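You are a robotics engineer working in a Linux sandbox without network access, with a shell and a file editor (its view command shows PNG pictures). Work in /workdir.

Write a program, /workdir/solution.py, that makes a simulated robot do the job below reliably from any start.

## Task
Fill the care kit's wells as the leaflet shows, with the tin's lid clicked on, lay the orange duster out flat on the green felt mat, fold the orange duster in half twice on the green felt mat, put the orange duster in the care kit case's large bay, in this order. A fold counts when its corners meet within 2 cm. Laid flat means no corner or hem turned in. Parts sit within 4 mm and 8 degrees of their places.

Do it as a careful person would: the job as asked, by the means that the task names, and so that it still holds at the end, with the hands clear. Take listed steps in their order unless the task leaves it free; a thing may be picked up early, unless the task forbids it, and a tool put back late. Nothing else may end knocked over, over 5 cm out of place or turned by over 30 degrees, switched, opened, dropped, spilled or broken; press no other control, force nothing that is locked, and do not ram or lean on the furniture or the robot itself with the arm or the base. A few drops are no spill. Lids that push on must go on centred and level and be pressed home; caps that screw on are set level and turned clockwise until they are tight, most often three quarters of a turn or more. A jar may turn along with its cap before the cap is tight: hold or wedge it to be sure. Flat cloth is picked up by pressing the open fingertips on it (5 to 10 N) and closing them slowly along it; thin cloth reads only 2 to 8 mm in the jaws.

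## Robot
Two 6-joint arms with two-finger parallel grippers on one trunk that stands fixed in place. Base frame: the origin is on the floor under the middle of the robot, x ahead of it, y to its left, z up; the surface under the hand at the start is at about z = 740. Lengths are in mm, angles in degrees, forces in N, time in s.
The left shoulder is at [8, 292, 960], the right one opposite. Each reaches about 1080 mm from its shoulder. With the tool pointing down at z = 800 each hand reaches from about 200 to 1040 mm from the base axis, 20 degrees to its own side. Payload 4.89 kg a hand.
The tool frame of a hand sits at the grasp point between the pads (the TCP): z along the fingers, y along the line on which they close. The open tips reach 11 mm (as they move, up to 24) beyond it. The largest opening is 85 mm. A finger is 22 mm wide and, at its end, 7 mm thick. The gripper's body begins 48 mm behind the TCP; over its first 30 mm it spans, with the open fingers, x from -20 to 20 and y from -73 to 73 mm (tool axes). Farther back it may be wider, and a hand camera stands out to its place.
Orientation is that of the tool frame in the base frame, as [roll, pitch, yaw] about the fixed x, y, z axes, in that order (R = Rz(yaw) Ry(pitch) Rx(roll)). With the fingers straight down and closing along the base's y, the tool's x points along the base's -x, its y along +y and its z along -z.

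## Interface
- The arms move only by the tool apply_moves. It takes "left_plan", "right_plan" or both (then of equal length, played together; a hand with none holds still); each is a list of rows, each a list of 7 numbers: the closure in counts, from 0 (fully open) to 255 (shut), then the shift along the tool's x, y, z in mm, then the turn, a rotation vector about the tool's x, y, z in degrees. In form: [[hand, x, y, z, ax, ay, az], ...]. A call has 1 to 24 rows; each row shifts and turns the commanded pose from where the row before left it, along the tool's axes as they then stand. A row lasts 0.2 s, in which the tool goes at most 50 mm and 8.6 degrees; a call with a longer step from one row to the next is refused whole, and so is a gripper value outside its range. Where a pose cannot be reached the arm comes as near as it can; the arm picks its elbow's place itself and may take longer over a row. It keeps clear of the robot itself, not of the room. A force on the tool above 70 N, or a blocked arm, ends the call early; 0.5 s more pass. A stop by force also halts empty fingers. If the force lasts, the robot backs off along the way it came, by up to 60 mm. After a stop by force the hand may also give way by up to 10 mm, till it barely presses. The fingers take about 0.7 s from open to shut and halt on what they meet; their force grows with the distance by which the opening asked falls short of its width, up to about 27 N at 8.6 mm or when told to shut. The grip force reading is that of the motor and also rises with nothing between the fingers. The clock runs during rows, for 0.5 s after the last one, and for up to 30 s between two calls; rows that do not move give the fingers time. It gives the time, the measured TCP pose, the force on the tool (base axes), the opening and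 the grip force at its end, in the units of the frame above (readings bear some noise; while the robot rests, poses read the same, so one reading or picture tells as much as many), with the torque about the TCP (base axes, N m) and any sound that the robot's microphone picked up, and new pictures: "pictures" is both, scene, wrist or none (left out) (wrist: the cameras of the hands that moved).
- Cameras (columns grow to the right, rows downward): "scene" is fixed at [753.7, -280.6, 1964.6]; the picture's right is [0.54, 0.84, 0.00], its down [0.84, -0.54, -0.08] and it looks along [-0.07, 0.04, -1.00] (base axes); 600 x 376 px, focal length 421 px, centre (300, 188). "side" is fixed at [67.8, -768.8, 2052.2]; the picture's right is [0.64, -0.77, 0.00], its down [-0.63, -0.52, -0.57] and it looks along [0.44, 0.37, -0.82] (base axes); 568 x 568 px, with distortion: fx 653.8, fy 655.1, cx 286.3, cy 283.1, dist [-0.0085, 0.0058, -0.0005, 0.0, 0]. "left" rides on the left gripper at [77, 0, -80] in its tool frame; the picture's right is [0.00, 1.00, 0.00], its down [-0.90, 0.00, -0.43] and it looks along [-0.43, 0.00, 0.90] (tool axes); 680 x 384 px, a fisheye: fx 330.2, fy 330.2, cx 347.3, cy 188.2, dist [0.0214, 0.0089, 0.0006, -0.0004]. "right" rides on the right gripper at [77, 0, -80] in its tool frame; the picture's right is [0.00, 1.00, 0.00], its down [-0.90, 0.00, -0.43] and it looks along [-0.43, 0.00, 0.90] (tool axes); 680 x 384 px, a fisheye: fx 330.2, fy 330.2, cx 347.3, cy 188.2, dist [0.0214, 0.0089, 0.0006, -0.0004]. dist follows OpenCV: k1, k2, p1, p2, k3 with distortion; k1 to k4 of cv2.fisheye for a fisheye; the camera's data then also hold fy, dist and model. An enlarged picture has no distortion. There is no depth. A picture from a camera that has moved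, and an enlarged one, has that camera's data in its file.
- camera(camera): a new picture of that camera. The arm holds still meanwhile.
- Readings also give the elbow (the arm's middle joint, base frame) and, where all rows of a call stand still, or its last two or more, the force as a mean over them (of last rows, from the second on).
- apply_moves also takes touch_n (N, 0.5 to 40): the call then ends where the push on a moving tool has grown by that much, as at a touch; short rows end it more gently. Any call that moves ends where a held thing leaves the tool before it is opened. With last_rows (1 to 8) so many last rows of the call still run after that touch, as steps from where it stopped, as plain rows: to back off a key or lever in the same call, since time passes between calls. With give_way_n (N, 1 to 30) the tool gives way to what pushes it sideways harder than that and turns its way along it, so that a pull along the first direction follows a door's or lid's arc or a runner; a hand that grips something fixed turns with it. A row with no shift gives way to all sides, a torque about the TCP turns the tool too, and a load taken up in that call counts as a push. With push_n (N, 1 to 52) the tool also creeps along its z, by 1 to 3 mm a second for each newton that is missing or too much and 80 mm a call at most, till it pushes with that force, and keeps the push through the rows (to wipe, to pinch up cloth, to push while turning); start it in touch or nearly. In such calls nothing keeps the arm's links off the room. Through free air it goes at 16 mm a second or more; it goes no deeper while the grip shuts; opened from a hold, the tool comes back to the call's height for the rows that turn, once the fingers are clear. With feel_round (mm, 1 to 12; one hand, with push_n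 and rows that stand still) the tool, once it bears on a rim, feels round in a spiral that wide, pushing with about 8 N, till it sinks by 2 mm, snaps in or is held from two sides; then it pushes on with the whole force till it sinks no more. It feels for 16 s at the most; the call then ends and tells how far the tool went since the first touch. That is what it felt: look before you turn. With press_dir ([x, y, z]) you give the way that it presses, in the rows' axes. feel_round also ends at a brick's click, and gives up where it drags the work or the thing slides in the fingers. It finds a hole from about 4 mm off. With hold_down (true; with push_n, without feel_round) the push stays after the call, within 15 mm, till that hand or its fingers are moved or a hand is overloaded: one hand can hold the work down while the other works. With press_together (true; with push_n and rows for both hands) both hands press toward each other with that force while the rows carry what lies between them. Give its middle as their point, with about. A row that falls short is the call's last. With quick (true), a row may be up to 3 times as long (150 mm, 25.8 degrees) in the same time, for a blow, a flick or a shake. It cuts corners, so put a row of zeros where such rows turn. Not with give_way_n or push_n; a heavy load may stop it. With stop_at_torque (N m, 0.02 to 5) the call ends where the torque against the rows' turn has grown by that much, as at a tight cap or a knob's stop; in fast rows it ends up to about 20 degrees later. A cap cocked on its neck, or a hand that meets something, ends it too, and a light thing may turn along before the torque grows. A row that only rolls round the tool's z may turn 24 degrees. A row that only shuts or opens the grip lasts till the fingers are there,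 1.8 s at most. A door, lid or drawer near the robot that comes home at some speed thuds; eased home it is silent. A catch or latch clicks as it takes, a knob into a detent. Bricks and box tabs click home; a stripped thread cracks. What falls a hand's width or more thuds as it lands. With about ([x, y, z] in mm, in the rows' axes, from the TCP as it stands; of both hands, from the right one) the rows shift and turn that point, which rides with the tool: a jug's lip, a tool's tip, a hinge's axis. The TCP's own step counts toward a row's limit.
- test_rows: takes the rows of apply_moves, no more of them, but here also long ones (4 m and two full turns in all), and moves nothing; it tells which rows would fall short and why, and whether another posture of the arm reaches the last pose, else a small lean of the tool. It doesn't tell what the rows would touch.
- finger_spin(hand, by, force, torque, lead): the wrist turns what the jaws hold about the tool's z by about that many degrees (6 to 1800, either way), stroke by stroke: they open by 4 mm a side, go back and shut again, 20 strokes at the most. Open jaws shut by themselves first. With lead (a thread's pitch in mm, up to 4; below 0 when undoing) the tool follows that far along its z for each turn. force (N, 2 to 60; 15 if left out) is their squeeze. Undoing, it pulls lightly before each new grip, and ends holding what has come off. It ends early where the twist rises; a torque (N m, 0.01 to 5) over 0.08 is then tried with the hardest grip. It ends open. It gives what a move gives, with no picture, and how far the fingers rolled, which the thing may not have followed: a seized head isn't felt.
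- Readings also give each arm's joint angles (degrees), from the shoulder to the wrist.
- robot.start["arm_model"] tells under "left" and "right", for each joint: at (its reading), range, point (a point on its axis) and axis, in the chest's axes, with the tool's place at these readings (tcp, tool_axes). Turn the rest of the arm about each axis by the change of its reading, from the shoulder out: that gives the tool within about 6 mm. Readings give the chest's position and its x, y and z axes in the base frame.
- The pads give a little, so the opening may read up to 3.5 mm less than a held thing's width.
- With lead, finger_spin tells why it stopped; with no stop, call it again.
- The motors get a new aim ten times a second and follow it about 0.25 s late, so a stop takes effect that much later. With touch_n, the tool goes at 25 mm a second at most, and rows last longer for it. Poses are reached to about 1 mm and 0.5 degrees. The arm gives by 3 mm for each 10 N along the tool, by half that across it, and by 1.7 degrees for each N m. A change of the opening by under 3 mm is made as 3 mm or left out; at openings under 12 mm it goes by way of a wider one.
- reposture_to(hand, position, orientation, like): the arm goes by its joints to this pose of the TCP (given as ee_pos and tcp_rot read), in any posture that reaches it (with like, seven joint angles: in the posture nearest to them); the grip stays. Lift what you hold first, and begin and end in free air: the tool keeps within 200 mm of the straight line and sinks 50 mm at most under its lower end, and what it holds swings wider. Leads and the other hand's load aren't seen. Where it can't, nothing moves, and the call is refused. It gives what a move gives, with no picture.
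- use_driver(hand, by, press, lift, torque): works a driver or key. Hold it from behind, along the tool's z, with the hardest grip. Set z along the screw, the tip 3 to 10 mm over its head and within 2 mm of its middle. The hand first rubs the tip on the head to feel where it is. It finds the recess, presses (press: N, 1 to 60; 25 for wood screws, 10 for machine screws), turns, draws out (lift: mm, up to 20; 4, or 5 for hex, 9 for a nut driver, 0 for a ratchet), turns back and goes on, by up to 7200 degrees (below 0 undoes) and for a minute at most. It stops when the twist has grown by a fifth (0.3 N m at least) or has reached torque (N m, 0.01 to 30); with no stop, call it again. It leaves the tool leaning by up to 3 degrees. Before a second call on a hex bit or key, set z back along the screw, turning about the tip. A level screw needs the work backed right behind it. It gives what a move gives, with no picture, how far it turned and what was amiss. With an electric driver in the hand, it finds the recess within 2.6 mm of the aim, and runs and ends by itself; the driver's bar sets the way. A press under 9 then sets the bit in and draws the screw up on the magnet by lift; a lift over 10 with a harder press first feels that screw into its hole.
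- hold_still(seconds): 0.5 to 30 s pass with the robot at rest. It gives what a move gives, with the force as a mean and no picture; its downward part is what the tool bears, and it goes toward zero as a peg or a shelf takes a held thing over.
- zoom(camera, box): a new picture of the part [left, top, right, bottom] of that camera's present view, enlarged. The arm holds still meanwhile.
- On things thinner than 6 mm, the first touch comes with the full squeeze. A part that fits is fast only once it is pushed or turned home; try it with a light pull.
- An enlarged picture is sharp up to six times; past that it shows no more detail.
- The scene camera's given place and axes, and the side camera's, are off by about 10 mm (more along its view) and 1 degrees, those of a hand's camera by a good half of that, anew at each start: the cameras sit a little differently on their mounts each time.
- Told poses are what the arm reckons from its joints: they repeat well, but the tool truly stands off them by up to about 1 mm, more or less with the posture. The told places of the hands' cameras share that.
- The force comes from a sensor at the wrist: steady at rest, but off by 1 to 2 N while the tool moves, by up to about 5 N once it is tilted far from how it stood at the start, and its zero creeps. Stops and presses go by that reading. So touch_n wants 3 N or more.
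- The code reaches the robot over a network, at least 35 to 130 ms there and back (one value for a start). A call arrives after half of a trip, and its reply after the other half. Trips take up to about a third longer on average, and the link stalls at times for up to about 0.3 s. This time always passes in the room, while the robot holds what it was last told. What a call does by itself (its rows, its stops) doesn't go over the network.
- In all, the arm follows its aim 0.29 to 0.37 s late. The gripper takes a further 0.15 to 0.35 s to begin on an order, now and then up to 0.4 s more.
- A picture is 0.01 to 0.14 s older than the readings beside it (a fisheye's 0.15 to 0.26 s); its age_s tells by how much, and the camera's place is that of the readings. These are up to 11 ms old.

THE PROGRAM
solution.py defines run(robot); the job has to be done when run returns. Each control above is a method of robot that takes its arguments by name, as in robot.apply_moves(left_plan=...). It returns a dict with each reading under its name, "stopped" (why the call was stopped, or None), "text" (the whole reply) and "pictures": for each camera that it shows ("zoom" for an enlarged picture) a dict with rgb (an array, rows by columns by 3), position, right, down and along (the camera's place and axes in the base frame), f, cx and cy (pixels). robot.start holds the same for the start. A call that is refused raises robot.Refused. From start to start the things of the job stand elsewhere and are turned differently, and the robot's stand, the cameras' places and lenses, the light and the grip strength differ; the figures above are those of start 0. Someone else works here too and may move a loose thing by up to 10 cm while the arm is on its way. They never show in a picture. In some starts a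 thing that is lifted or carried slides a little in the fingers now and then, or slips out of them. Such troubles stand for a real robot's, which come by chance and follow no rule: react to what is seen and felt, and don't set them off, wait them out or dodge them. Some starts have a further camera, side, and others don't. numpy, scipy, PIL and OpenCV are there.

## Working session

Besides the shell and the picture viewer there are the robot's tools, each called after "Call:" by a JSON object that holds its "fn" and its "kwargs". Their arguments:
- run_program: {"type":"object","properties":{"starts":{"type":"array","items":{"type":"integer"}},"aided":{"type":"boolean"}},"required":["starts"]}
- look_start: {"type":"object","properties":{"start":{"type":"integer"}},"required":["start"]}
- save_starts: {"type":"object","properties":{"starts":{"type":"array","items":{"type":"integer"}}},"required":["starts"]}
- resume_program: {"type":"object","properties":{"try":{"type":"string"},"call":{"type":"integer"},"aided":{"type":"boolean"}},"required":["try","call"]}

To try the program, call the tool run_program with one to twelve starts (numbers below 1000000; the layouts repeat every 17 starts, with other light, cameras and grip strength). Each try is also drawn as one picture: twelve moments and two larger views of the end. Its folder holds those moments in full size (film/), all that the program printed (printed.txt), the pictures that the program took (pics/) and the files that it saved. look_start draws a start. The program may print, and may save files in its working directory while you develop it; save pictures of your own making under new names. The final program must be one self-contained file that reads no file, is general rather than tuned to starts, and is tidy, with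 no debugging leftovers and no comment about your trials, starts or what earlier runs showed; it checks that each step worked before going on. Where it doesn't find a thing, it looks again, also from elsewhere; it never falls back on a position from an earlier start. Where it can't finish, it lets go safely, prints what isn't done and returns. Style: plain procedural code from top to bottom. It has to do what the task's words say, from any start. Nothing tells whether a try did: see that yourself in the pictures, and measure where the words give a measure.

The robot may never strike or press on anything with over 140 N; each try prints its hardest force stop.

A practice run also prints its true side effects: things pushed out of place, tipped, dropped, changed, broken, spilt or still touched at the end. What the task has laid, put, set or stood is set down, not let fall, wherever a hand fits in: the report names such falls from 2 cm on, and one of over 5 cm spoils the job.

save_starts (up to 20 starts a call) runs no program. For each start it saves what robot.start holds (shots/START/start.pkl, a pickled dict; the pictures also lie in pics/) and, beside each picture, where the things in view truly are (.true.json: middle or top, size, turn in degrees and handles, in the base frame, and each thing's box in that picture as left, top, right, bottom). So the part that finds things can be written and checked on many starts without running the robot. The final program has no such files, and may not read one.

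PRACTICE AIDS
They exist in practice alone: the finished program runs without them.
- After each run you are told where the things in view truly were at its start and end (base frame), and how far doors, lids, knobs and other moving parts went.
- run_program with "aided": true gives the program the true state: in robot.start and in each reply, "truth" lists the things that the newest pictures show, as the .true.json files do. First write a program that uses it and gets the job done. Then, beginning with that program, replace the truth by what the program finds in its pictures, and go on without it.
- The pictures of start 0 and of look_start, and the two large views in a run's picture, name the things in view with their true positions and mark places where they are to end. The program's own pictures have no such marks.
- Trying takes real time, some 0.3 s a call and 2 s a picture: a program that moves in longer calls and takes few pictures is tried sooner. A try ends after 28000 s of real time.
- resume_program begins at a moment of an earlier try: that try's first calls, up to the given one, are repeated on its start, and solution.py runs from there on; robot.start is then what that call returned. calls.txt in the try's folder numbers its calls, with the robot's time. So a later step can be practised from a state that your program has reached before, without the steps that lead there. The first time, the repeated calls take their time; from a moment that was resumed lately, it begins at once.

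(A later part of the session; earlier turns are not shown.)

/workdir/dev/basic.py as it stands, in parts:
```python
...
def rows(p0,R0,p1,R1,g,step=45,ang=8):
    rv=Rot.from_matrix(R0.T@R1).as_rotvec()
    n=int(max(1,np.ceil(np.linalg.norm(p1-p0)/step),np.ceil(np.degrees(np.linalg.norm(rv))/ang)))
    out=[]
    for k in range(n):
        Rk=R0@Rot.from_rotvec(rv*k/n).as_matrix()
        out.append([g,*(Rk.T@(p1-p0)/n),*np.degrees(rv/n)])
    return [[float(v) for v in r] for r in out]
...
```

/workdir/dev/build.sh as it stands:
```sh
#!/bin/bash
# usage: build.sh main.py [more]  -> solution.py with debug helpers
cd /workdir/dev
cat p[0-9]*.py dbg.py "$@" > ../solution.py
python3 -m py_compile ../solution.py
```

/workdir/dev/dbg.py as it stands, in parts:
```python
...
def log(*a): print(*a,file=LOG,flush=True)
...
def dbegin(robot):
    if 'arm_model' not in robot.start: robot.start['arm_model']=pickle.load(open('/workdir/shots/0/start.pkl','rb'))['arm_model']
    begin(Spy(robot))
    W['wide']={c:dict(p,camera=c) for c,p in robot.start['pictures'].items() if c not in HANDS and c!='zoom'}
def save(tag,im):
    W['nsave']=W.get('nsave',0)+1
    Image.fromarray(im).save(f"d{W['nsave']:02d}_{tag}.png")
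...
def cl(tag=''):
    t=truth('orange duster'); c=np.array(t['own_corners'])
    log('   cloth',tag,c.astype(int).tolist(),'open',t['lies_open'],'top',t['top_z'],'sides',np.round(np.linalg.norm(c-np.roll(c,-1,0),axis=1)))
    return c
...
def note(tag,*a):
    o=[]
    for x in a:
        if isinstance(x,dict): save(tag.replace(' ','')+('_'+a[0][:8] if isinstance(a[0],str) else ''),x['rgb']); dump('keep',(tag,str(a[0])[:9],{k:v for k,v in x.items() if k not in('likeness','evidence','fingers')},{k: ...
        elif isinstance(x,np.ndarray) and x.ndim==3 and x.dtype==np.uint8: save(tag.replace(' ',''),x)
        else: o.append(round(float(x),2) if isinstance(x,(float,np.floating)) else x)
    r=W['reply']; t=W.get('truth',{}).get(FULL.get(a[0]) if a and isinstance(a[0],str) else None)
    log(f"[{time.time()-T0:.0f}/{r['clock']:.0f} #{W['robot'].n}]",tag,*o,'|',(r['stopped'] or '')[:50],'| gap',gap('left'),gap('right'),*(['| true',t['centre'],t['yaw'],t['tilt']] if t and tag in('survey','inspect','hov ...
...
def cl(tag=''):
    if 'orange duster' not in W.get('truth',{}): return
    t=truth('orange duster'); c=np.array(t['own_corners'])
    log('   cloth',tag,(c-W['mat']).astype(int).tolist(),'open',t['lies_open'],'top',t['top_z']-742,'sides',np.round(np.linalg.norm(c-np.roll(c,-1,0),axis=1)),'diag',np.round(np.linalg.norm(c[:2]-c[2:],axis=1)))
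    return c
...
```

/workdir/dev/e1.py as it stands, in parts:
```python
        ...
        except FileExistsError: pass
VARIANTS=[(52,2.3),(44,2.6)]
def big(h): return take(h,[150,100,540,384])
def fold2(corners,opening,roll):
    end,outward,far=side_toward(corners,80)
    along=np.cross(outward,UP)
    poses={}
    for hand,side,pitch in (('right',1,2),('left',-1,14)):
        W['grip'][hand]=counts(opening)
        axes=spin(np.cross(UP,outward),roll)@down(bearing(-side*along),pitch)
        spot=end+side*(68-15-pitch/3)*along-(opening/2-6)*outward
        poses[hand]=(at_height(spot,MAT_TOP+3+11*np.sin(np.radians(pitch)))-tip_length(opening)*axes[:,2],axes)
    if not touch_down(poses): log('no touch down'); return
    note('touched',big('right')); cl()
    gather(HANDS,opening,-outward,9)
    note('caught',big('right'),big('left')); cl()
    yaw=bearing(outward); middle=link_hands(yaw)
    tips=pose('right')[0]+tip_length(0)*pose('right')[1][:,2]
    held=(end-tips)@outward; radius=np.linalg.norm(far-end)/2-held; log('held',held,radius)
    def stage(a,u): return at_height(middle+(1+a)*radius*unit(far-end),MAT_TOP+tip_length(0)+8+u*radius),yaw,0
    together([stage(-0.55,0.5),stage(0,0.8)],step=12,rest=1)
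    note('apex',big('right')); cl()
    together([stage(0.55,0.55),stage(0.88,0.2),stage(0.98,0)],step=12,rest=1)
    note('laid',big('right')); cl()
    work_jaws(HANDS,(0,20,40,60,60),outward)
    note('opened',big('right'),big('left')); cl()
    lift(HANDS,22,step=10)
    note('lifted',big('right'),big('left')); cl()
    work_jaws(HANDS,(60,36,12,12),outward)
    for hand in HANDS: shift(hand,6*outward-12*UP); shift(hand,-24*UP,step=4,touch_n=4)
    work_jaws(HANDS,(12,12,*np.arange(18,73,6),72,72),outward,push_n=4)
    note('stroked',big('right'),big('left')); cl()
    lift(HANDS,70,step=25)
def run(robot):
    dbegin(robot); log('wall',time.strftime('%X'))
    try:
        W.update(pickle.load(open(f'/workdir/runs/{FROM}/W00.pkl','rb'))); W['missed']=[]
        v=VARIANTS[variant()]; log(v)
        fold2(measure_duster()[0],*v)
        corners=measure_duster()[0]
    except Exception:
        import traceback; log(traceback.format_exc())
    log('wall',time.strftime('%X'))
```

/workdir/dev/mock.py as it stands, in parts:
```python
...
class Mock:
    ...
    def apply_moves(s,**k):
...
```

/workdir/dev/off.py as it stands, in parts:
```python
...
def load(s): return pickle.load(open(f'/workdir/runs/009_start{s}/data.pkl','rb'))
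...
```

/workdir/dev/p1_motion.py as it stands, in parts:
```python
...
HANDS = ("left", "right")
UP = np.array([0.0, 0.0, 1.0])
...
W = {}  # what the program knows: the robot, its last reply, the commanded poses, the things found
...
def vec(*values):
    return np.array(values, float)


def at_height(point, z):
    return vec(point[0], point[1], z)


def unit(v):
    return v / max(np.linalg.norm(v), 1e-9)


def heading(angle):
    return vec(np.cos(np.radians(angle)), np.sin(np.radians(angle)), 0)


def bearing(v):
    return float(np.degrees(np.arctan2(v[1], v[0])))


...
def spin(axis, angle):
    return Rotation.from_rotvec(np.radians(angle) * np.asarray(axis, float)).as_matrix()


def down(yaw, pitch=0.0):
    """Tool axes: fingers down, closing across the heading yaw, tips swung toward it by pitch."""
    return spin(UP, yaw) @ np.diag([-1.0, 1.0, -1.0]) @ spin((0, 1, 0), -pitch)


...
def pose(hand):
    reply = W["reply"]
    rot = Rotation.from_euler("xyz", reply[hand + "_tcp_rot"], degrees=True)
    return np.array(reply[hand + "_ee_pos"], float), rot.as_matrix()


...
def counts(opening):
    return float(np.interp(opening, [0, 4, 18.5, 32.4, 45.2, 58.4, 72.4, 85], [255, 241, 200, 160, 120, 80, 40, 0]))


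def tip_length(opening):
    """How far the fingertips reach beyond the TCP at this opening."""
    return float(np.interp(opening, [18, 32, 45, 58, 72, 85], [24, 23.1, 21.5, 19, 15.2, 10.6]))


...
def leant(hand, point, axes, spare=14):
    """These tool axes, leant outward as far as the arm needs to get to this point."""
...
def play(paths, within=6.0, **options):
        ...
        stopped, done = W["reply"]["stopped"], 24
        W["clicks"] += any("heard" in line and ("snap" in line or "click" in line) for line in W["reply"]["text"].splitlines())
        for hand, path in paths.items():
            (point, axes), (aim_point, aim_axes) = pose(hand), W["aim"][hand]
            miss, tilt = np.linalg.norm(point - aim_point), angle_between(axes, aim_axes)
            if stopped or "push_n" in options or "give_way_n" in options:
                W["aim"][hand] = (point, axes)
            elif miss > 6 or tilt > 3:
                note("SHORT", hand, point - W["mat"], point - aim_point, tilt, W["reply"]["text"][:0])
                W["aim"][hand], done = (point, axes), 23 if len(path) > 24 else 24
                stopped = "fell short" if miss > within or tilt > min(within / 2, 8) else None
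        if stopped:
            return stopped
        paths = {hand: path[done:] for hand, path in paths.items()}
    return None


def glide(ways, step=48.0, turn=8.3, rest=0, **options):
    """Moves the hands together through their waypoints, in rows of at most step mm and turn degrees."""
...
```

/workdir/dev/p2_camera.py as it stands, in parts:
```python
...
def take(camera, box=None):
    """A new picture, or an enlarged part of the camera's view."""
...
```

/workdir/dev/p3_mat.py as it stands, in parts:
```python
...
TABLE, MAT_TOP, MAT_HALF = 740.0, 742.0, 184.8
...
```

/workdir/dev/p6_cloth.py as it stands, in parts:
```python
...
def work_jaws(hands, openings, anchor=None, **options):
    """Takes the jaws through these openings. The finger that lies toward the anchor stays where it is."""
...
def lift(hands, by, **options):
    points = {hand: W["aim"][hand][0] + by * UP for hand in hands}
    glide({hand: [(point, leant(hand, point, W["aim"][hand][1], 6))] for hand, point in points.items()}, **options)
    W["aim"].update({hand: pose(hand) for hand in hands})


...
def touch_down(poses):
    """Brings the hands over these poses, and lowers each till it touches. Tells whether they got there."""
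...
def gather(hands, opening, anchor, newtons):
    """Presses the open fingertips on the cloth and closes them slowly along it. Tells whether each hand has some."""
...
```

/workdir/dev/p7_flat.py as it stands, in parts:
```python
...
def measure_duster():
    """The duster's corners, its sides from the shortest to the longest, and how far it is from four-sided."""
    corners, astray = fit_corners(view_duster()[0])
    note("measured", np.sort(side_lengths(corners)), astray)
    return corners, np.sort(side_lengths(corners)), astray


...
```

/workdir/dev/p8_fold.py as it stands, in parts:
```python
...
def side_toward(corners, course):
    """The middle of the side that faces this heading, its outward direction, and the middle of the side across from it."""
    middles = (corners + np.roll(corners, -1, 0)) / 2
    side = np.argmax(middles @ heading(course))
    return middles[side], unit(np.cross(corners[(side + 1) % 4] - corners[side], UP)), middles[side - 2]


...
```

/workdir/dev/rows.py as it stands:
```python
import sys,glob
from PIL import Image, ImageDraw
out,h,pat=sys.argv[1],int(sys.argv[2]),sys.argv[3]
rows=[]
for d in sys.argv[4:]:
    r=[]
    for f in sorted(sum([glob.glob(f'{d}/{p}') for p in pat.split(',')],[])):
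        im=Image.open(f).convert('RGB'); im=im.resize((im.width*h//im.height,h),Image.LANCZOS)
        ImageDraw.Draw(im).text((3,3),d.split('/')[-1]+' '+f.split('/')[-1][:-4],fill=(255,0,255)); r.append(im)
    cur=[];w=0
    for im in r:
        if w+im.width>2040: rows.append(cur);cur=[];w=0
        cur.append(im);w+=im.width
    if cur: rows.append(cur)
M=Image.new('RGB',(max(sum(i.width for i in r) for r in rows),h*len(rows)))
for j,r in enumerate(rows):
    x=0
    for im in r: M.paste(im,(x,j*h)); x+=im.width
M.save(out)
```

View /workdir/pics/a.png

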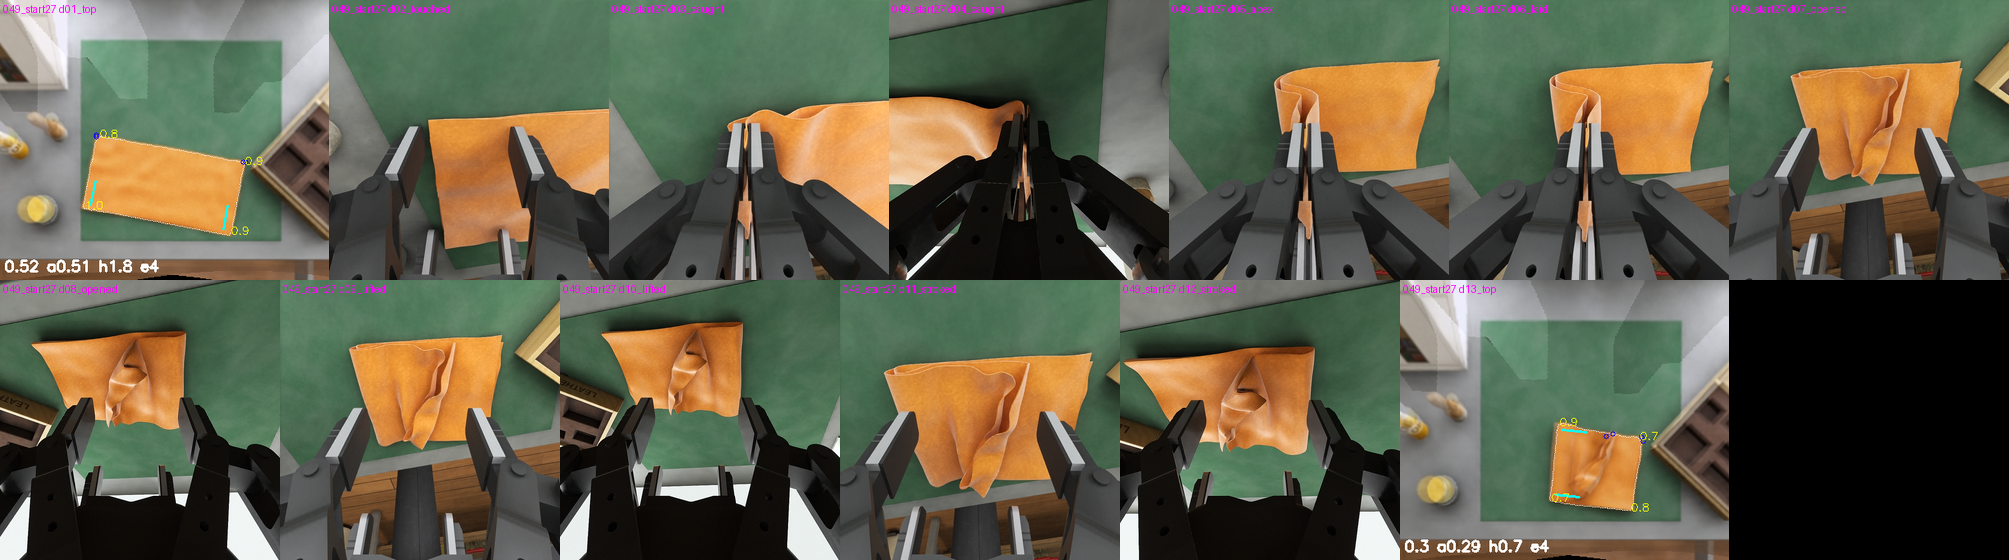

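```bash
cd /workdir; ls runs/049_start27/film; tail -38 runs/049_start27/calls.txt | cut -c1-150 | head -22; cat runs/049_start27/printed.txt | head; cat dev/mock.py | head -70; python3 -c "
import pickle,pprint; pprint.pprint(pickle.load(open('/workdir/shots/0/start.pkl','rb'))['arm_model'],width=200)"
```

```text
00_0s.png
01_19s.png
02_38s.png
03_59s.png
04_82s.png
05_102s.png
06_116s.png
07_140s.png
08_168s.png
09_204s.png
10_241s.png
11_273s.png
115 221.3 s apply_moves
116 225.0 s apply_moves
117 226.0 s apply_moves
118 227.3 s apply_moves
119 227.4 s camera
120 227.4 s camera
121 233.3 s apply_moves
122 234.4 s apply_moves
123 236.0 s apply_moves
124 237.7 s apply_moves
125 237.7 s zoom
126 241.1 s apply_moves
127 242.5 s apply_moves
128 242.5 s zoom
129 242.6 s zoom
130 246.3 s apply_moves
131 246.3 s zoom
132 247.6 s apply_moves
133 247.6 s zoom
134 249.4 s apply_moves
135 249.5 s zoom
136 249.5 s zoom
exec(open('/workdir/dev/off.py').read())
import os; os.makedirs('/tmp/mock',exist_ok=True); os.chdir('/tmp/mock')
exec(open('/workdir/dev/dbg.py').read())
class Mock:
    Refused=RuntimeError
    def __init__(s,start,pics):
        s.start=start; s.r={k:v for k,v in start.items() if k!='pictures'}; s.pics=pics; s.n=0; s.worst={}; s.r['clock']=0
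    def apply_moves(s,**k):
        for h in HANDS:
            rows=k.get(h+'_plan')
            if rows is None: continue
            assert 1<=len(rows)<=24
            p=np.array(s.r[h+'_ee_pos'],float); R=Rotation.from_euler('xyz',s.r[h+'_tcp_rot'],degrees=True).as_matrix()
            for row in rows:
                lim=3 if k.get('quick') else 1
                assert 0<=row[0]<=255 and np.linalg.norm(row[1:4])<=50*lim and np.linalg.norm(row[4:])<=8.6*lim,row
                p=p+R@row[1:4]; R=R@Rotation.from_rotvec(row[4:],degrees=True).as_matrix()
                sl=slack(h,p,R)
                if sl<3: print('REACH',h,(p-W['mat']).round(),round(sl))
            s.r[h+'_ee_pos']=p; s.r[h+'_tcp_rot']=Rotation.from_matrix(R).as_euler('xyz',degrees=True)
            s.r[h+'_finger_gap']=max(2.0,float(np.interp(row[0],[0,40,80,120,160,200,241,255],[85,72.4,58.4,45.2,32.4,18.5,4,0])))
        s.r['clock']+=1; s.r['stopped']=None; s.r['text']=''
        return dict(s.r)
    def camera(s,camera): return dict(s.r,pictures={camera:s.pics[camera]})
def mock(n=2):
    D,T,start=loadcal(n); keepW={k:W[k] for k in('mount','gain','mat','case','mat place')}
    dbegin(Mock(start,{h:[d for d in D if d['camera']==h and d['tag']=='cal'][0] for h in HANDS})); W.update(keepW); W['truth']=T
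def square(c,yaw,hx=130,hy=130):
    k=c+np.array([(hx,hy,0),(-hx,hy,0),(-hx,-hy,0),(hx,-hy,0)])@spin(UP,yaw).T
    return k,np.vstack([np.linspace(a,b,int(np.linalg.norm(a-b)/3),endpoint=False) for a,b in zip(k,np.roll(k,-1,0))])
{'left': {'at': [22.38, 14.58, 0.0, 86.7, 101.27, 89.97, 22.36],
          'axis': [[0.0, 0.0, -1.0], [0.3807, 0.9247, 0.0], [0.0, 0.0, 0.0], [0.3807, 0.9247, 0.0], [-0.3807, -0.9247, 0.0], [0.9247, -0.3807, -0.0002], [0.0004, 0.0004, 1.0]],
          'point': [[60.0, 420.0, 0.0], [7.5, 292.4, 0.0], [7.5, 292.4, 0.0], [156.3, 372.8, 411.3], [511.8, 226.4, 334.6], [463.4, 109.0, 334.6], [555.9, 70.9, 234.6]],
          'range': [[-170.0, 170.0], [-95.0, 112.0], [0.0, 0.0], [2.0, 164.0], [-66.0, 273.0], [-170.0, 170.0], [-175.0, 175.0]],
          'slides': [False, False, False, False, False, False, False],
          'tcp': [555.8, 70.8, 92.6],
          'tool_axes': [[-1.0, 0.0002, 0.0004], [0.0002, 1.0, -0.0004], [-0.0004, -0.0004, -1.0]]},
 'right': {'at': [-8.27, -2.76, 0.0, 106.08, 103.24, 90.05, -8.23],
           'axis': [[0.0, 0.0, 1.0], [0.1438, 0.9896, 0.0], [0.0, 0.0, 0.0], [0.1438, 0.9896, 0.0], [-0.1438, -0.9896, 0.0], [-0.9896, 0.1438, 0.0013], [-0.0015, -0.0006, -1.0]],
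           'point': [[60.0, -420.0, 0.0], [79.8, -283.4, 0.0], [79.8, -283.4, 0.0], [40.7, -410.1, 424.5], [418.2, -465.0, 334.2], [436.5, -339.3, 334.2], [535.3, -353.7, 234.1]],
           'range': [[-170.0, 170.0], [-95.0, 112.0], [0.0, 0.0], [2.0, 164.0], [-66.0, 273.0], [-170.0, 170.0], [-175.0, 175.0]],
           'slides': [False, False, False, False, False, False, False],
           'tcp': [535.1, -353.8, 92.1],
           'tool_axes': [[-1.0, 0.0006, 0.0015], [0.0006, 1.0, -0.0006], [-0.0015, -0.0006, -1.0]]}}
```

View /workdir/runs/049_start27/film.png

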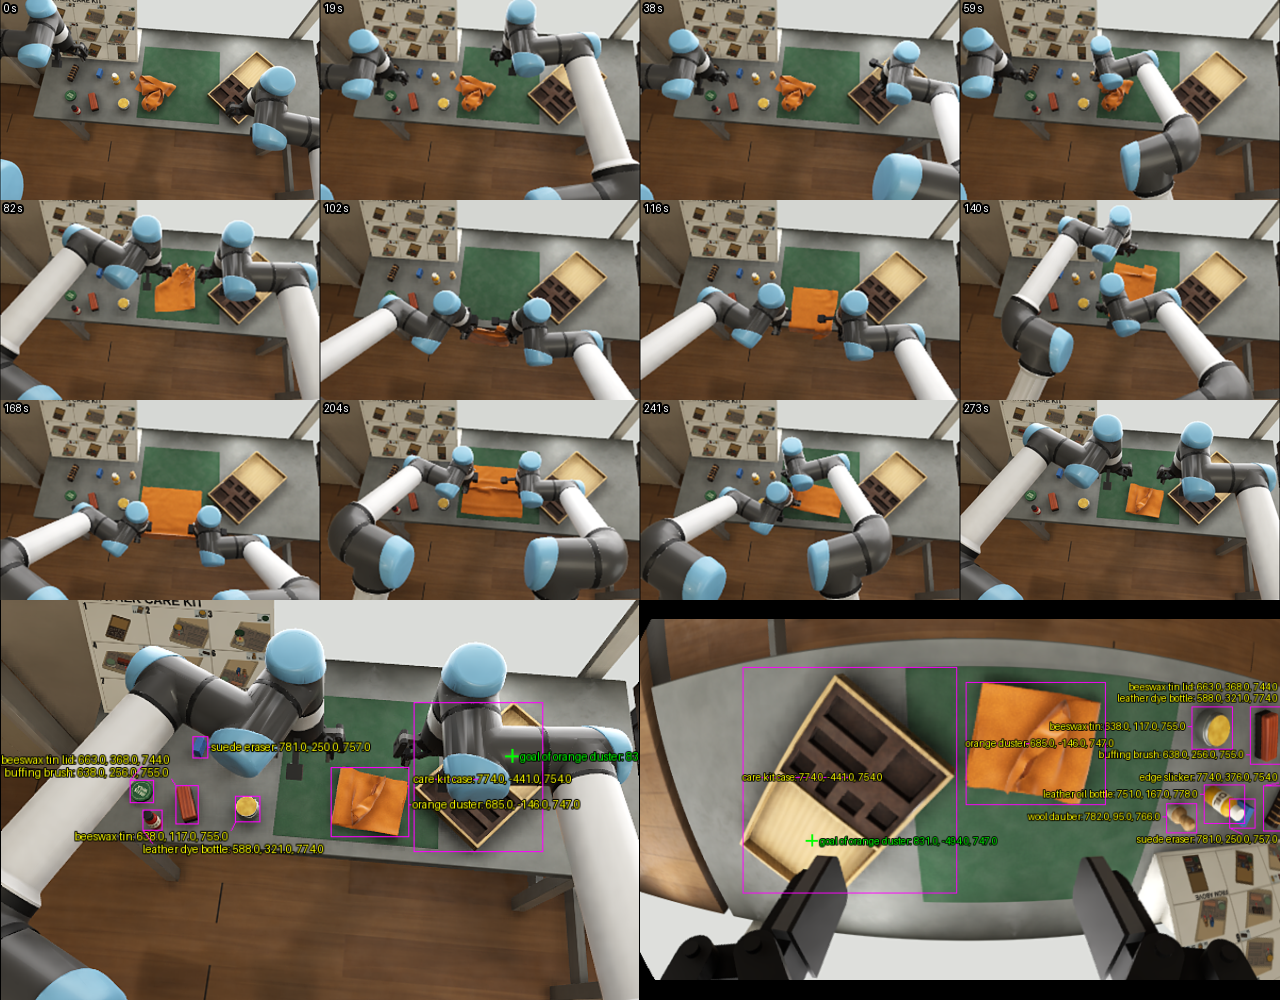

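```bash
cd /workdir/dev; sed -i 's/W\["reply"\]\["text"\]\[:0\])/[l for l in W["reply"]["text"].splitlines() if ":" not in l[:22] or "short" in l][:3])/' p1_motion.py
python3 - <<'E'
s=open('e1.py').read()
s=s.replace("VARIANTS=[(52,2.3),(44,2.6)]","VARIANTS=[(52,2.3),(44,2.6)]\n"+'''
def probe():
    for mx,my in ((520,20),(720,-230),(770,-130),(870,-180),(870,-30),(670,-30)):
        for course in (-10,-22):
            out=[]
            for lean in (14,20,26,32):
                c=vec(mx-85,my+32,0); along=heading(course); o=heading(course+90); plans={}
                for hand,side,pitch in (('right',1,2),('left',-1,lean)):
                    p,R=W['aim'][hand]; rows=[]
                    ax=down(bearing(-side*along),pitch)
                    for y,z,sp in ((100,900,260),(100,766,53),(0,840,53),(-45,800,53),(-115,772,53)):
                        q=at_height(c+side*(sp-pitch/3)*along+y*o,z)-24*ax[:,2]-24*UP; A=leant(hand,q,ax)
                        rows.append([120,*(R.T@(q-p)).tolist(),*Rotation.from_matrix(R.T@A).as_rotvec(degrees=True).tolist()]); p,R=q,A
                    plans[hand+'_plan']=rows
                try: t=W['robot'].r.test_rows(**plans)['text']
                except Exception as e: t=str(e)
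                log('probe',mx,my,course,lean,t[:330].replace('\\n',' / '))
def sweep_shut(opening,inward,newtons,lead=2):
    openings=[opening]*(2+lead)+list(np.arange(opening-5,10,-5))+[0]*4
    plans={}
    for hand in HANDS:
        toward=vec(0,np.sign(inward@W['aim'][hand][1][:,1]),0)
        steps=[0,0]+[opening/2/(len(openings)-5)]*(len(openings)-5)+[0]*3
        plans[hand+'_plan']=[[counts(o),*(toward*s).tolist(),0,0,0] for o,s in zip(openings,steps)]
    W['reply']=W['robot'].apply_moves(**plans,push_n=newtons)
    for hand in HANDS: W['grip'][hand],W['aim'][hand]=255.0,pose(hand)
    lift(HANDS,10,step=4)
''')
s=s.replace("('left',-1,14)","('left',-1,26)").replace("gather(HANDS,opening,-outward,9)","sweep_shut(opening,-outward,9)")
s=s.replace("        fold2(measure_duster()[0],*v)","        corners=measure_duster()[0]\n        if v==VARIANTS[0]: probe()\n        fold2(corners,*v)")
open('e1.py','w').write(s)
E
rm -rf var; mkdir var; ./build.sh e1.py
```

```text
(no output)
```

Call:
{"fn": "resume_program", "kwargs": {"try": "048_start27", "call": 116, "aided": true}}

```text
start 27: the program ran to its end; ended at 276 s after 84 calls; force stops 0; side effects: none; picture: runs/050_start27/film.png
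truly, at the start (base frame, mm): care kit case middle [774.0, -441.0, 754.0], turned -133.0 degrees; beeswax tin middle [638.0, 117.0, 755.0], turned -140.0 degrees; buffing brush middle [638.0, 256.0, 755.0], turned -159.0 degrees; leather oil bottle middle [751.0, 167.0, 778.0], turned -119.0 degrees; leather dye bottle middle [588.0, 321.0, 774.0], turned 49.0 degrees; wool dauber middle [782.0, 95.0, 766.0], turned 107.0 degrees; edge slicker middle [774.0, 376.0, 754.0], turned 168.0 degrees; suede eraser middle [781.0, 250.0, 757.0], turned -100.0 degrees; beeswax tin lid middle [663.0, 368.0, 744.0], turned 63.0 degrees; orange duster middle [706.0, -17.0, 761.0], its own corners [[618.0, 4.0, 760.0], [690.0, -18.0, 743.0], [696.0, -79.0, 743.0], [722.0, 78.0, 741.0]], 25% lying open; green felt mat top [770.0, -130.0, 742.0], turned -90.0 degrees; care kit case's large bay top [831.0, -494.0, 747.0], turned -133.0 degrees; kit leaflet middle [956.0, 290.0, 873.0], turned -90.0 degrees
truly, at the end (base frame, mm): care kit case middle [774.0, -456.0, 754.0], turned -131.0 degrees; beeswax tin middle [638.0, 117.0, 755.0], turned -140.0 degrees; buffing brush middle [638.0, 256.0, 755.0], turned -159.0 degrees; leather oil bottle middle [751.0, 167.0, 778.0], turned -119.0 degrees; leather dye bottle middle [588.0, 321.0, 774.0], turned 49.0 degrees; wool dauber middle [782.0, 95.0, 766.0], turned 107.0 degrees; edge slicker middle [774.0, 376.0, 754.0], turned 168.0 degrees; suede eraser middle [781.0, 250.0, 757.0], turned -100.0 degrees; beeswax tin lid middle [663.0, 368.0, 744.0], turned 63.0 degrees; orange duster middle [680.0, -167.0, 745.0], its own corners [[736.0, -247.0, 745.0], [730.0, -244.0, 744.0], [733.0, -193.0, 759.0], [727.0, -239.0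, 758.0]], 26% lying open; green felt mat top [770.0, -130.0, 742.0], turned -90.0 degrees; care kit case's large bay top [833.0, -507.0, 747.0], turned -131.0 degrees
```

```bash
cd /workdir; grep probe runs/050_start27/log.txt | cut -c1-260 | head -12; grep probe runs/050_start27/log.txt | cut -c1-70 | tail -36; grep -v probe runs/050_start27/log.txt | cut -c1-200;  python3 dev/rows.py pics/a.png 280 'd*.png' runs/050_start27
```

```text
probe 520 20 -10 14 every row is in reach
probe 520 20 -10 20 left hand would fall short: row 2, 3 (row 2: the arm would meet the robot's body; short by 245.0 mm and 0.0 degrees; another posture of the arm reaches the last pose)
probe 520 20 -10 26 left hand would fall short: row 1, 2, 3 (row 1: the arm would meet the robot's body; short by 24.0 mm and 1.0 degrees; another posture of the arm reaches the last pose)
probe 520 20 -10 32 left hand would fall short: row 1, 2, 3 (row 1: the arm would meet the robot's body; short by 46.0 mm and 3.0 degrees; another posture of the arm reaches the last pose)
probe 520 20 -22 14 left hand would fall short: row 1 (row 1: the arm would meet the robot's body; short by 7.0 mm and 0.0 degrees; another posture of the arm reaches the last pose)
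probe 520 20 -22 20 left hand would fall short: row 1, 2, 3 (row 1: the arm would meet the robot's body; short by 30.0 mm and 2.0 degrees; another posture of the arm reaches the last pose)
probe 520 20 -22 26 left hand would fall short: row 1, 2, 3 (row 1: the arm would meet the robot's body; short by 55.0 mm and 4.0 degrees; another posture of the arm reaches the last pose)
probe 520 20 -22 32 left hand would fall short: row 1, 2, 3 (row 1: the arm would meet the robot's body; short by 78.0 mm and 6.0 degrees; another posture of the arm reaches the last pose)
probe 720 -230 -10 14 left hand would fall short: row 2, 3, 4, 5 (row 2: the arm would meet the other arm; short by 3.0 mm and 0.0 degrees; another posture of the arm reaches the last pose)
probe 720 -230 -10 20 left hand would fall short: row 5 (row 5: the arm would meet the other arm; short by 31.0 mm and 0.0 degrees; another posture of the arm reaches the last pose)
probe 720 -230 -10 26 every row is in reach
probe 720 -230 -10 32 every row is in reach
probe 720 -230 -22 14 left hand would fall short: row 4, 5 (row 4: the
probe 720 -230 -22 20 every row is in reach
probe 720 -230 -22 26 every row is in reach
probe 720 -230 -22 32 every row is in reach
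probe 770 -130 -10 14 left hand would fall short: row 3, 4, 5 (row 3: 
probe 770 -130 -10 20 every row is in reach
probe 770 -130 -10 26 every row is in reach
probe 770 -130 -10 32 every row is in reach
probe 770 -130 -22 14 every row is in reach
probe 770 -130 -22 20 every row is in reach
probe 770 -130 -22 26 every row is in reach
probe 770 -130 -22 32 every row is in reach
probe 870 -180 -10 14 left hand would fall short: row 3, 4, 5 (row 3: 
probe 870 -180 -10 20 every row is in reach
probe 870 -180 -10 26 every row is in reach
probe 870 -180 -10 32 every row is in reach
probe 870 -180 -22 14 left hand would fall short: row 5 (row 5: the ar
probe 870 -180 -22 20 every row is in reach
probe 870 -180 -22 26 every row is in reach
probe 870 -180 -22 32 every row is in reach
probe 870 -30 -10 14 left hand would fall short: row 5 (row 5: the arm
probe 870 -30 -10 20 right hand would fall short: row 1, 2 (row 1: joi
probe 870 -30 -10 26 right hand would fall short: row 1, 2 (row 1: joi
probe 870 -30 -10 32 right hand would fall short: row 1, 2 (row 1: joi
probe 870 -30 -22 14 right hand would fall short: row 1 (row 1: joint 
probe 870 -30 -22 20 right hand would fall short: row 1 (row 1: joint 
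probe 870 -30 -22 26 right hand would fall short: row 1 (row 1: joint 
probe 870 -30 -22 32 right hand would fall short: row 1 (row 1: joint 
probe 670 -30 -10 14 every row is in reach
probe 670 -30 -10 20 every row is in reach
probe 670 -30 -10 26 every row is in reach
probe 670 -30 -10 32 every row is in reach
probe 670 -30 -22 14 every row is in reach
probe 670 -30 -22 20 every row is in reach
probe 670 -30 -22 26 every row is in reach
probe 670 -30 -22 32 every row is in reach
wall 05:07:15
(52, 2.3)
   cloth  [[-40, -118, 3], [-40, -114, 3], [5, 154, 1], [8, 153, 2]] open 0.52 top 7.0 sides [  4. 273.   3. 276.] diag [277. 272.]
[15/227 #4] measured [135.1 136.9 274.6 275.7] 4.31 |  | gap 85.3 85.3
[82/240 #9] touched | stopped in row 6 (left hand): the force on the too | gap 52.4 52.4
   cloth  [[-40, -118, 3], [-40, -114, 3], [5, 154, 1], [8, 154, 2]] open 0.52 top 7.0 sides [  4. 273.   3. 277.] diag [277. 273.]
[131/245 #13] caught |  | gap 3.7 2.7
   cloth  [[-29, -114, 1], [-39, -114, 1], [-5, 121, 0], [-6, 108, 11]] open 0.44 top 32.0 sides [ 10. 238.  17. 224.] diag [237. 226.]
held 47.68774855571933 89.88787811038691
[163/249 #15] apex |  | gap 3.7 2.7
   cloth  [[-29, -113, 1], [-39, -114, 1], [-22, 28, 66], [-22, 19, 82]] open 0.3 top 103.0 sides [ 10. 158.  18. 156.] diag [156. 157.]
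[196/252 #17] laid |  | gap 3.7 2.7
   cloth  [[-33, -116, 3], [-40, -114, 2], [-36, -54, 4], [-38, -66, 11]] open 0.27 top 31.0 sides [ 7. 60. 14. 51.] diag [62. 49.]
[220/254 #20] opened |  | gap 59.8 59.8
   cloth  [[-34, -117, 3], [-40, -114, 2], [-36, -57, 7], [-42, -100, 18]] open 0.26 top 24.0 sides [ 7. 57. 45. 24.] diag [60. 21.]
[236/256 #23] lifted |  | gap 59.8 60.5
   cloth  [[-34, -117, 3], [-40, -114, 2], [-37, -58, 13], [-42, -100, 18]] open 0.26 top 24.0 sides [ 7. 57. 43. 24.] diag [60. 21.]
[308/267 #31] stroked |  | gap 72.1 72.1
   cloth  [[-34, -117, 3], [-40, -114, 1], [-37, -61, 14], [-43, -109, 15]] open 0.26 top 25.0 sides [ 7. 55. 48. 17.] diag [57. 15.]
   cloth  [[-34, -117, 3], [-40, -114, 2], [-37, -63, 17], [-43, -109, 16]] open 0.26 top 25.0 sides [ 7. 53. 46. 18.] diag [56. 15.]
[333/276 #36] measured [135.8 136.8 138.1 138.9] 3.9 |  | gap 85.3 84.7
wall 05:12:43
```

View /workdir/pics/a.png

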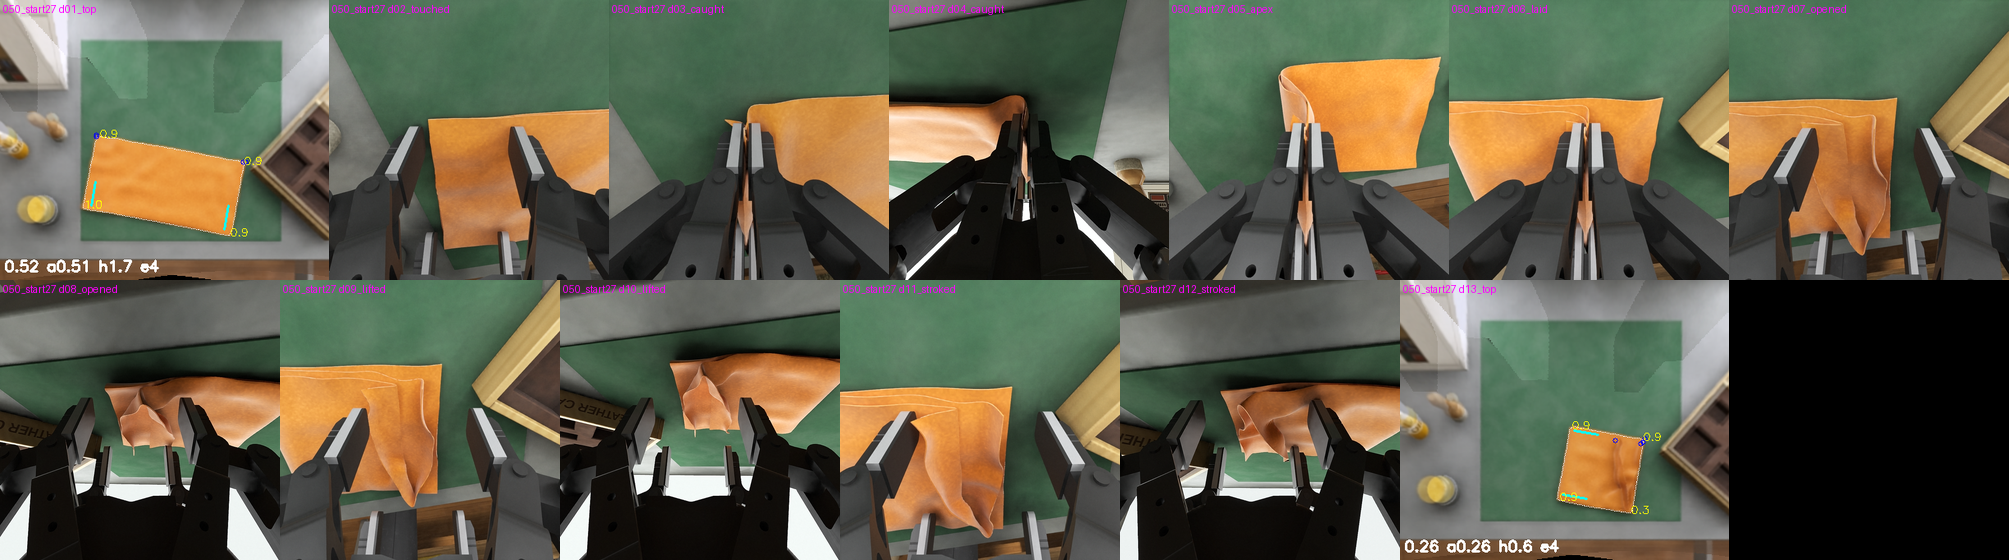

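```bash
cd /workdir; python3 - <<'E'
from PIL import Image
import glob
fs=['d03_caught','d06_laid','d07_opened','d09_lifted','d11_stroked','d10_lifted']
ims=[Image.open(f'runs/050_start27/{f}.png') for f in fs]; print(ims[0].size)
ims=[i.resize((660,480),Image.LANCZOS) for i in ims]
o=Image.new('RGB',(1980,960))
for i,im in enumerate(ims): o.paste(im,(660*(i%3),480*(i//3)))
o.save('pics/a.png')
E
```

```text
(680, 680)
```

View /workdir/pics/a.png

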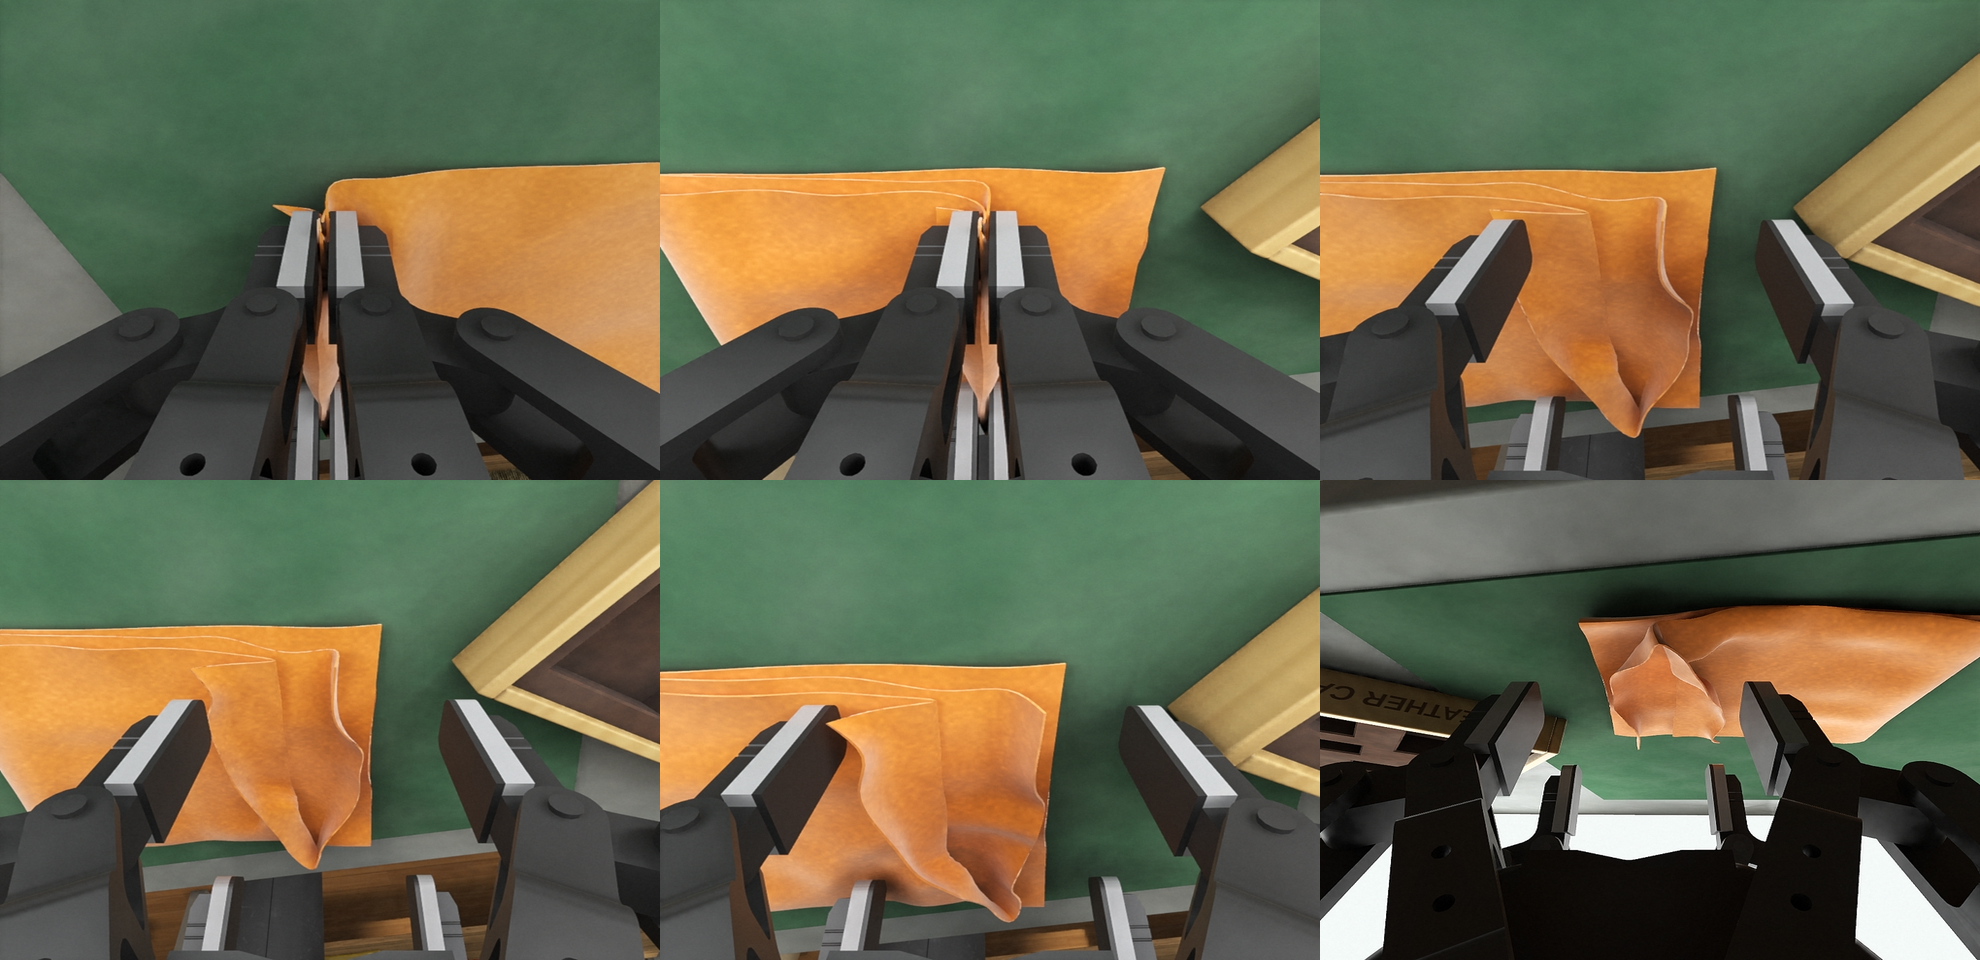

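```bash
cd /workdir/dev; cat > e1.py <<'E'
ROUNDS=9; TRIES=1; FROM='048_start27'
import os
def variant():
    for k in range(100):
        try:
            os.mkdir(f'/workdir/dev/var/{k}'); return k
        except FileExistsError: pass
VARIANTS=[(50,2.0,30,80),(44,2.0,30,80)]
def big(h): return take(h,[170,60,520,384])
def sweep_shut(openings,inward,newtons):
    plans={}
    for hand,opening in openings.items():
        toward=vec(0,np.sign(inward@W['aim'][hand][1][:,1]),0)
        gaps=[*np.minimum(opening,np.arange(70,9,-5)),0,0,0,0,0]
        plans[hand+'_plan']=[[counts(now),*(toward*(soon-then)/2).tolist(),0,0,0] for now,soon,then in zip(gaps,gaps,gaps[1:])]
    W['reply']=W['robot'].apply_moves(**plans,push_n=newtons)
    for hand in openings: W['grip'][hand],W['aim'][hand]=255.0,pose(hand)
    lift(list(openings),10,step=4)
def fold2(corners,opening,roll,small,side):
    end,outward,far=side_toward(corners,side)
    along=side_toward(corners,-10)[1]
    poses={}; openings=dict(right=opening,left=small)
    for hand,side,pitch,r in (('right',1,2,roll),('left',-1,24,1)):
        W['grip'][hand]=counts(openings[hand])
        axes=spin(np.cross(UP,outward),r)@down(bearing(-side*along),pitch)
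        spot=end+side*(68-15-pitch/3)*along-(openings[hand]/2-5)*outward
        poses[hand]=(at_height(spot,MAT_TOP+3+11*np.sin(np.radians(pitch)))-tip_length(openings[hand])*axes[:,2],axes)
    if not touch_down(poses): log('no touch down'); return
    note('touched',big('right')); cl()
    sweep_shut(openings,-outward,9)
    note('caught',big('right')); cl()
    course=unit(far-end)
    tips={h:pose(h)[0]+tip_length(0)*pose(h)[1][:,2] for h in HANDS}
    held={h:(tips[h]-end)@course for h in HANDS}; log('held',held)
    def stages(*ways):
        out={}
        for h in HANDS:
            axes=poses[h][1]; radius=np.linalg.norm(far-end)/2-held[h]; out[h]=[]
            for a,u,ahead,up in ways:
                p=at_height(tips[h]+((1+a)*radius+ahead)*course+3*(1+a)/2*along,MAT_TOP+11*abs(axes[2,0])+u*radius+up)-tip_length(0)*axes[:,2]
                out[h].append((p,leant(h,p,axes)))
        return out
    glide(stages((-0.55,0.5,0,8),(0,0.8,0,8),(0.55,0.55,0,8),(0.88,0.2,0,8),(1,0,-1,8)),step=12,rest=1)
    note('laid',big('right')); cl()
    work_jaws(HANDS,(0,20,40,50,50),outward)
    note('opened',big('right')); cl()
    glide(stages((1,0,25,35)),step=12)
    W['grip'].update(left=counts(12),right=counts(12))
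    for up in (8,5.5):
        glide(stages((1,0,-35,35),(1,0,-35,35),(1,0,-35,up)),step=20)
        note('before',big('right')); cl()
        glide(stages((1,0,45,up),(1,0,45,35)),step=8)
        note('combed',big('right'),big('left')); cl()
    lift(HANDS,70,step=25)
def run(robot):
    dbegin(robot); log('wall',time.strftime('%X'))
    try:
        W.update(pickle.load(open(f'/workdir/runs/{FROM}/W00.pkl','rb'))); W['missed']=[]
        v=VARIANTS[variant()]; log(v)
        fold2(measure_duster()[0],*v)
        corners=measure_duster()[0]
    except Exception:
        import traceback; log(traceback.format_exc())
    log('wall',time.strftime('%X'))
E
rm -rf var; mkdir var; ./build.sh e1.py
```

```text
(no output)
```

Call:
{"fn": "resume_program", "kwargs": {"try": "048_start27", "call": 116, "aided": true}}

```text
start 27: the program ran to its end; ended at 282 s after 33 calls; force stops 0; side effects: none; picture: runs/051_start27/film.png
truly, at the start (base frame, mm): care kit case middle [774.0, -441.0, 754.0], turned -133.0 degrees; beeswax tin middle [638.0, 117.0, 755.0], turned -140.0 degrees; buffing brush middle [638.0, 256.0, 755.0], turned -159.0 degrees; leather oil bottle middle [751.0, 167.0, 778.0], turned -119.0 degrees; leather dye bottle middle [588.0, 321.0, 774.0], turned 49.0 degrees; wool dauber middle [782.0, 95.0, 766.0], turned 107.0 degrees; edge slicker middle [774.0, 376.0, 754.0], turned 168.0 degrees; suede eraser middle [781.0, 250.0, 757.0], turned -100.0 degrees; beeswax tin lid middle [663.0, 368.0, 744.0], turned 63.0 degrees; orange duster middle [706.0, -17.0, 761.0], its own corners [[618.0, 4.0, 760.0], [690.0, -18.0, 743.0], [696.0, -79.0, 743.0], [722.0, 78.0, 741.0]], 25% lying open; green felt mat top [770.0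, -130.0, 742.0], turned -90.0 degrees; care kit case's large bay top [831.0, -494.0, 747.0], turned -133.0 degrees; kit leaflet middle [956.0, 290.0, 873.0], turned -90.0 degrees
truly, at the end (base frame, mm): care kit case middle [774.0, -446.0, 754.0], turned -132.0 degrees; beeswax tin middle [638.0, 117.0, 755.0], turned -140.0 degrees; buffing brush middle [638.0, 256.0, 755.0], turned -159.0 degrees; leather oil bottle middle [751.0, 167.0, 778.0], turned -119.0 degrees; leather dye bottle middle [588.0, 321.0, 774.0], turned 49.0 degrees; wool dauber middle [782.0, 95.0, 766.0], turned 107.0 degrees; edge slicker middle [774.0, 376.0, 754.0], turned 168.0 degrees; suede eraser middle [781.0, 250.0, 757.0], turned -100.0 degrees; beeswax tin lid middle [663.0, 368.0, 744.0], turned 63.0 degrees; orange duster middle [671.0, -223.0, 750.0], its own corners [[732.0, -249.0, 743.0], [732.0, -241.0, 743.0], [728.0, -263.0, 744.0], [736.0, -263.0, 743.0]], 22% lying open; green felt mat top [770.0, -130.0, 742.0], turned -90.0 degrees; care kit case's large bay top [831.0, -499.0, 747.0], turned -132.0 degrees
```

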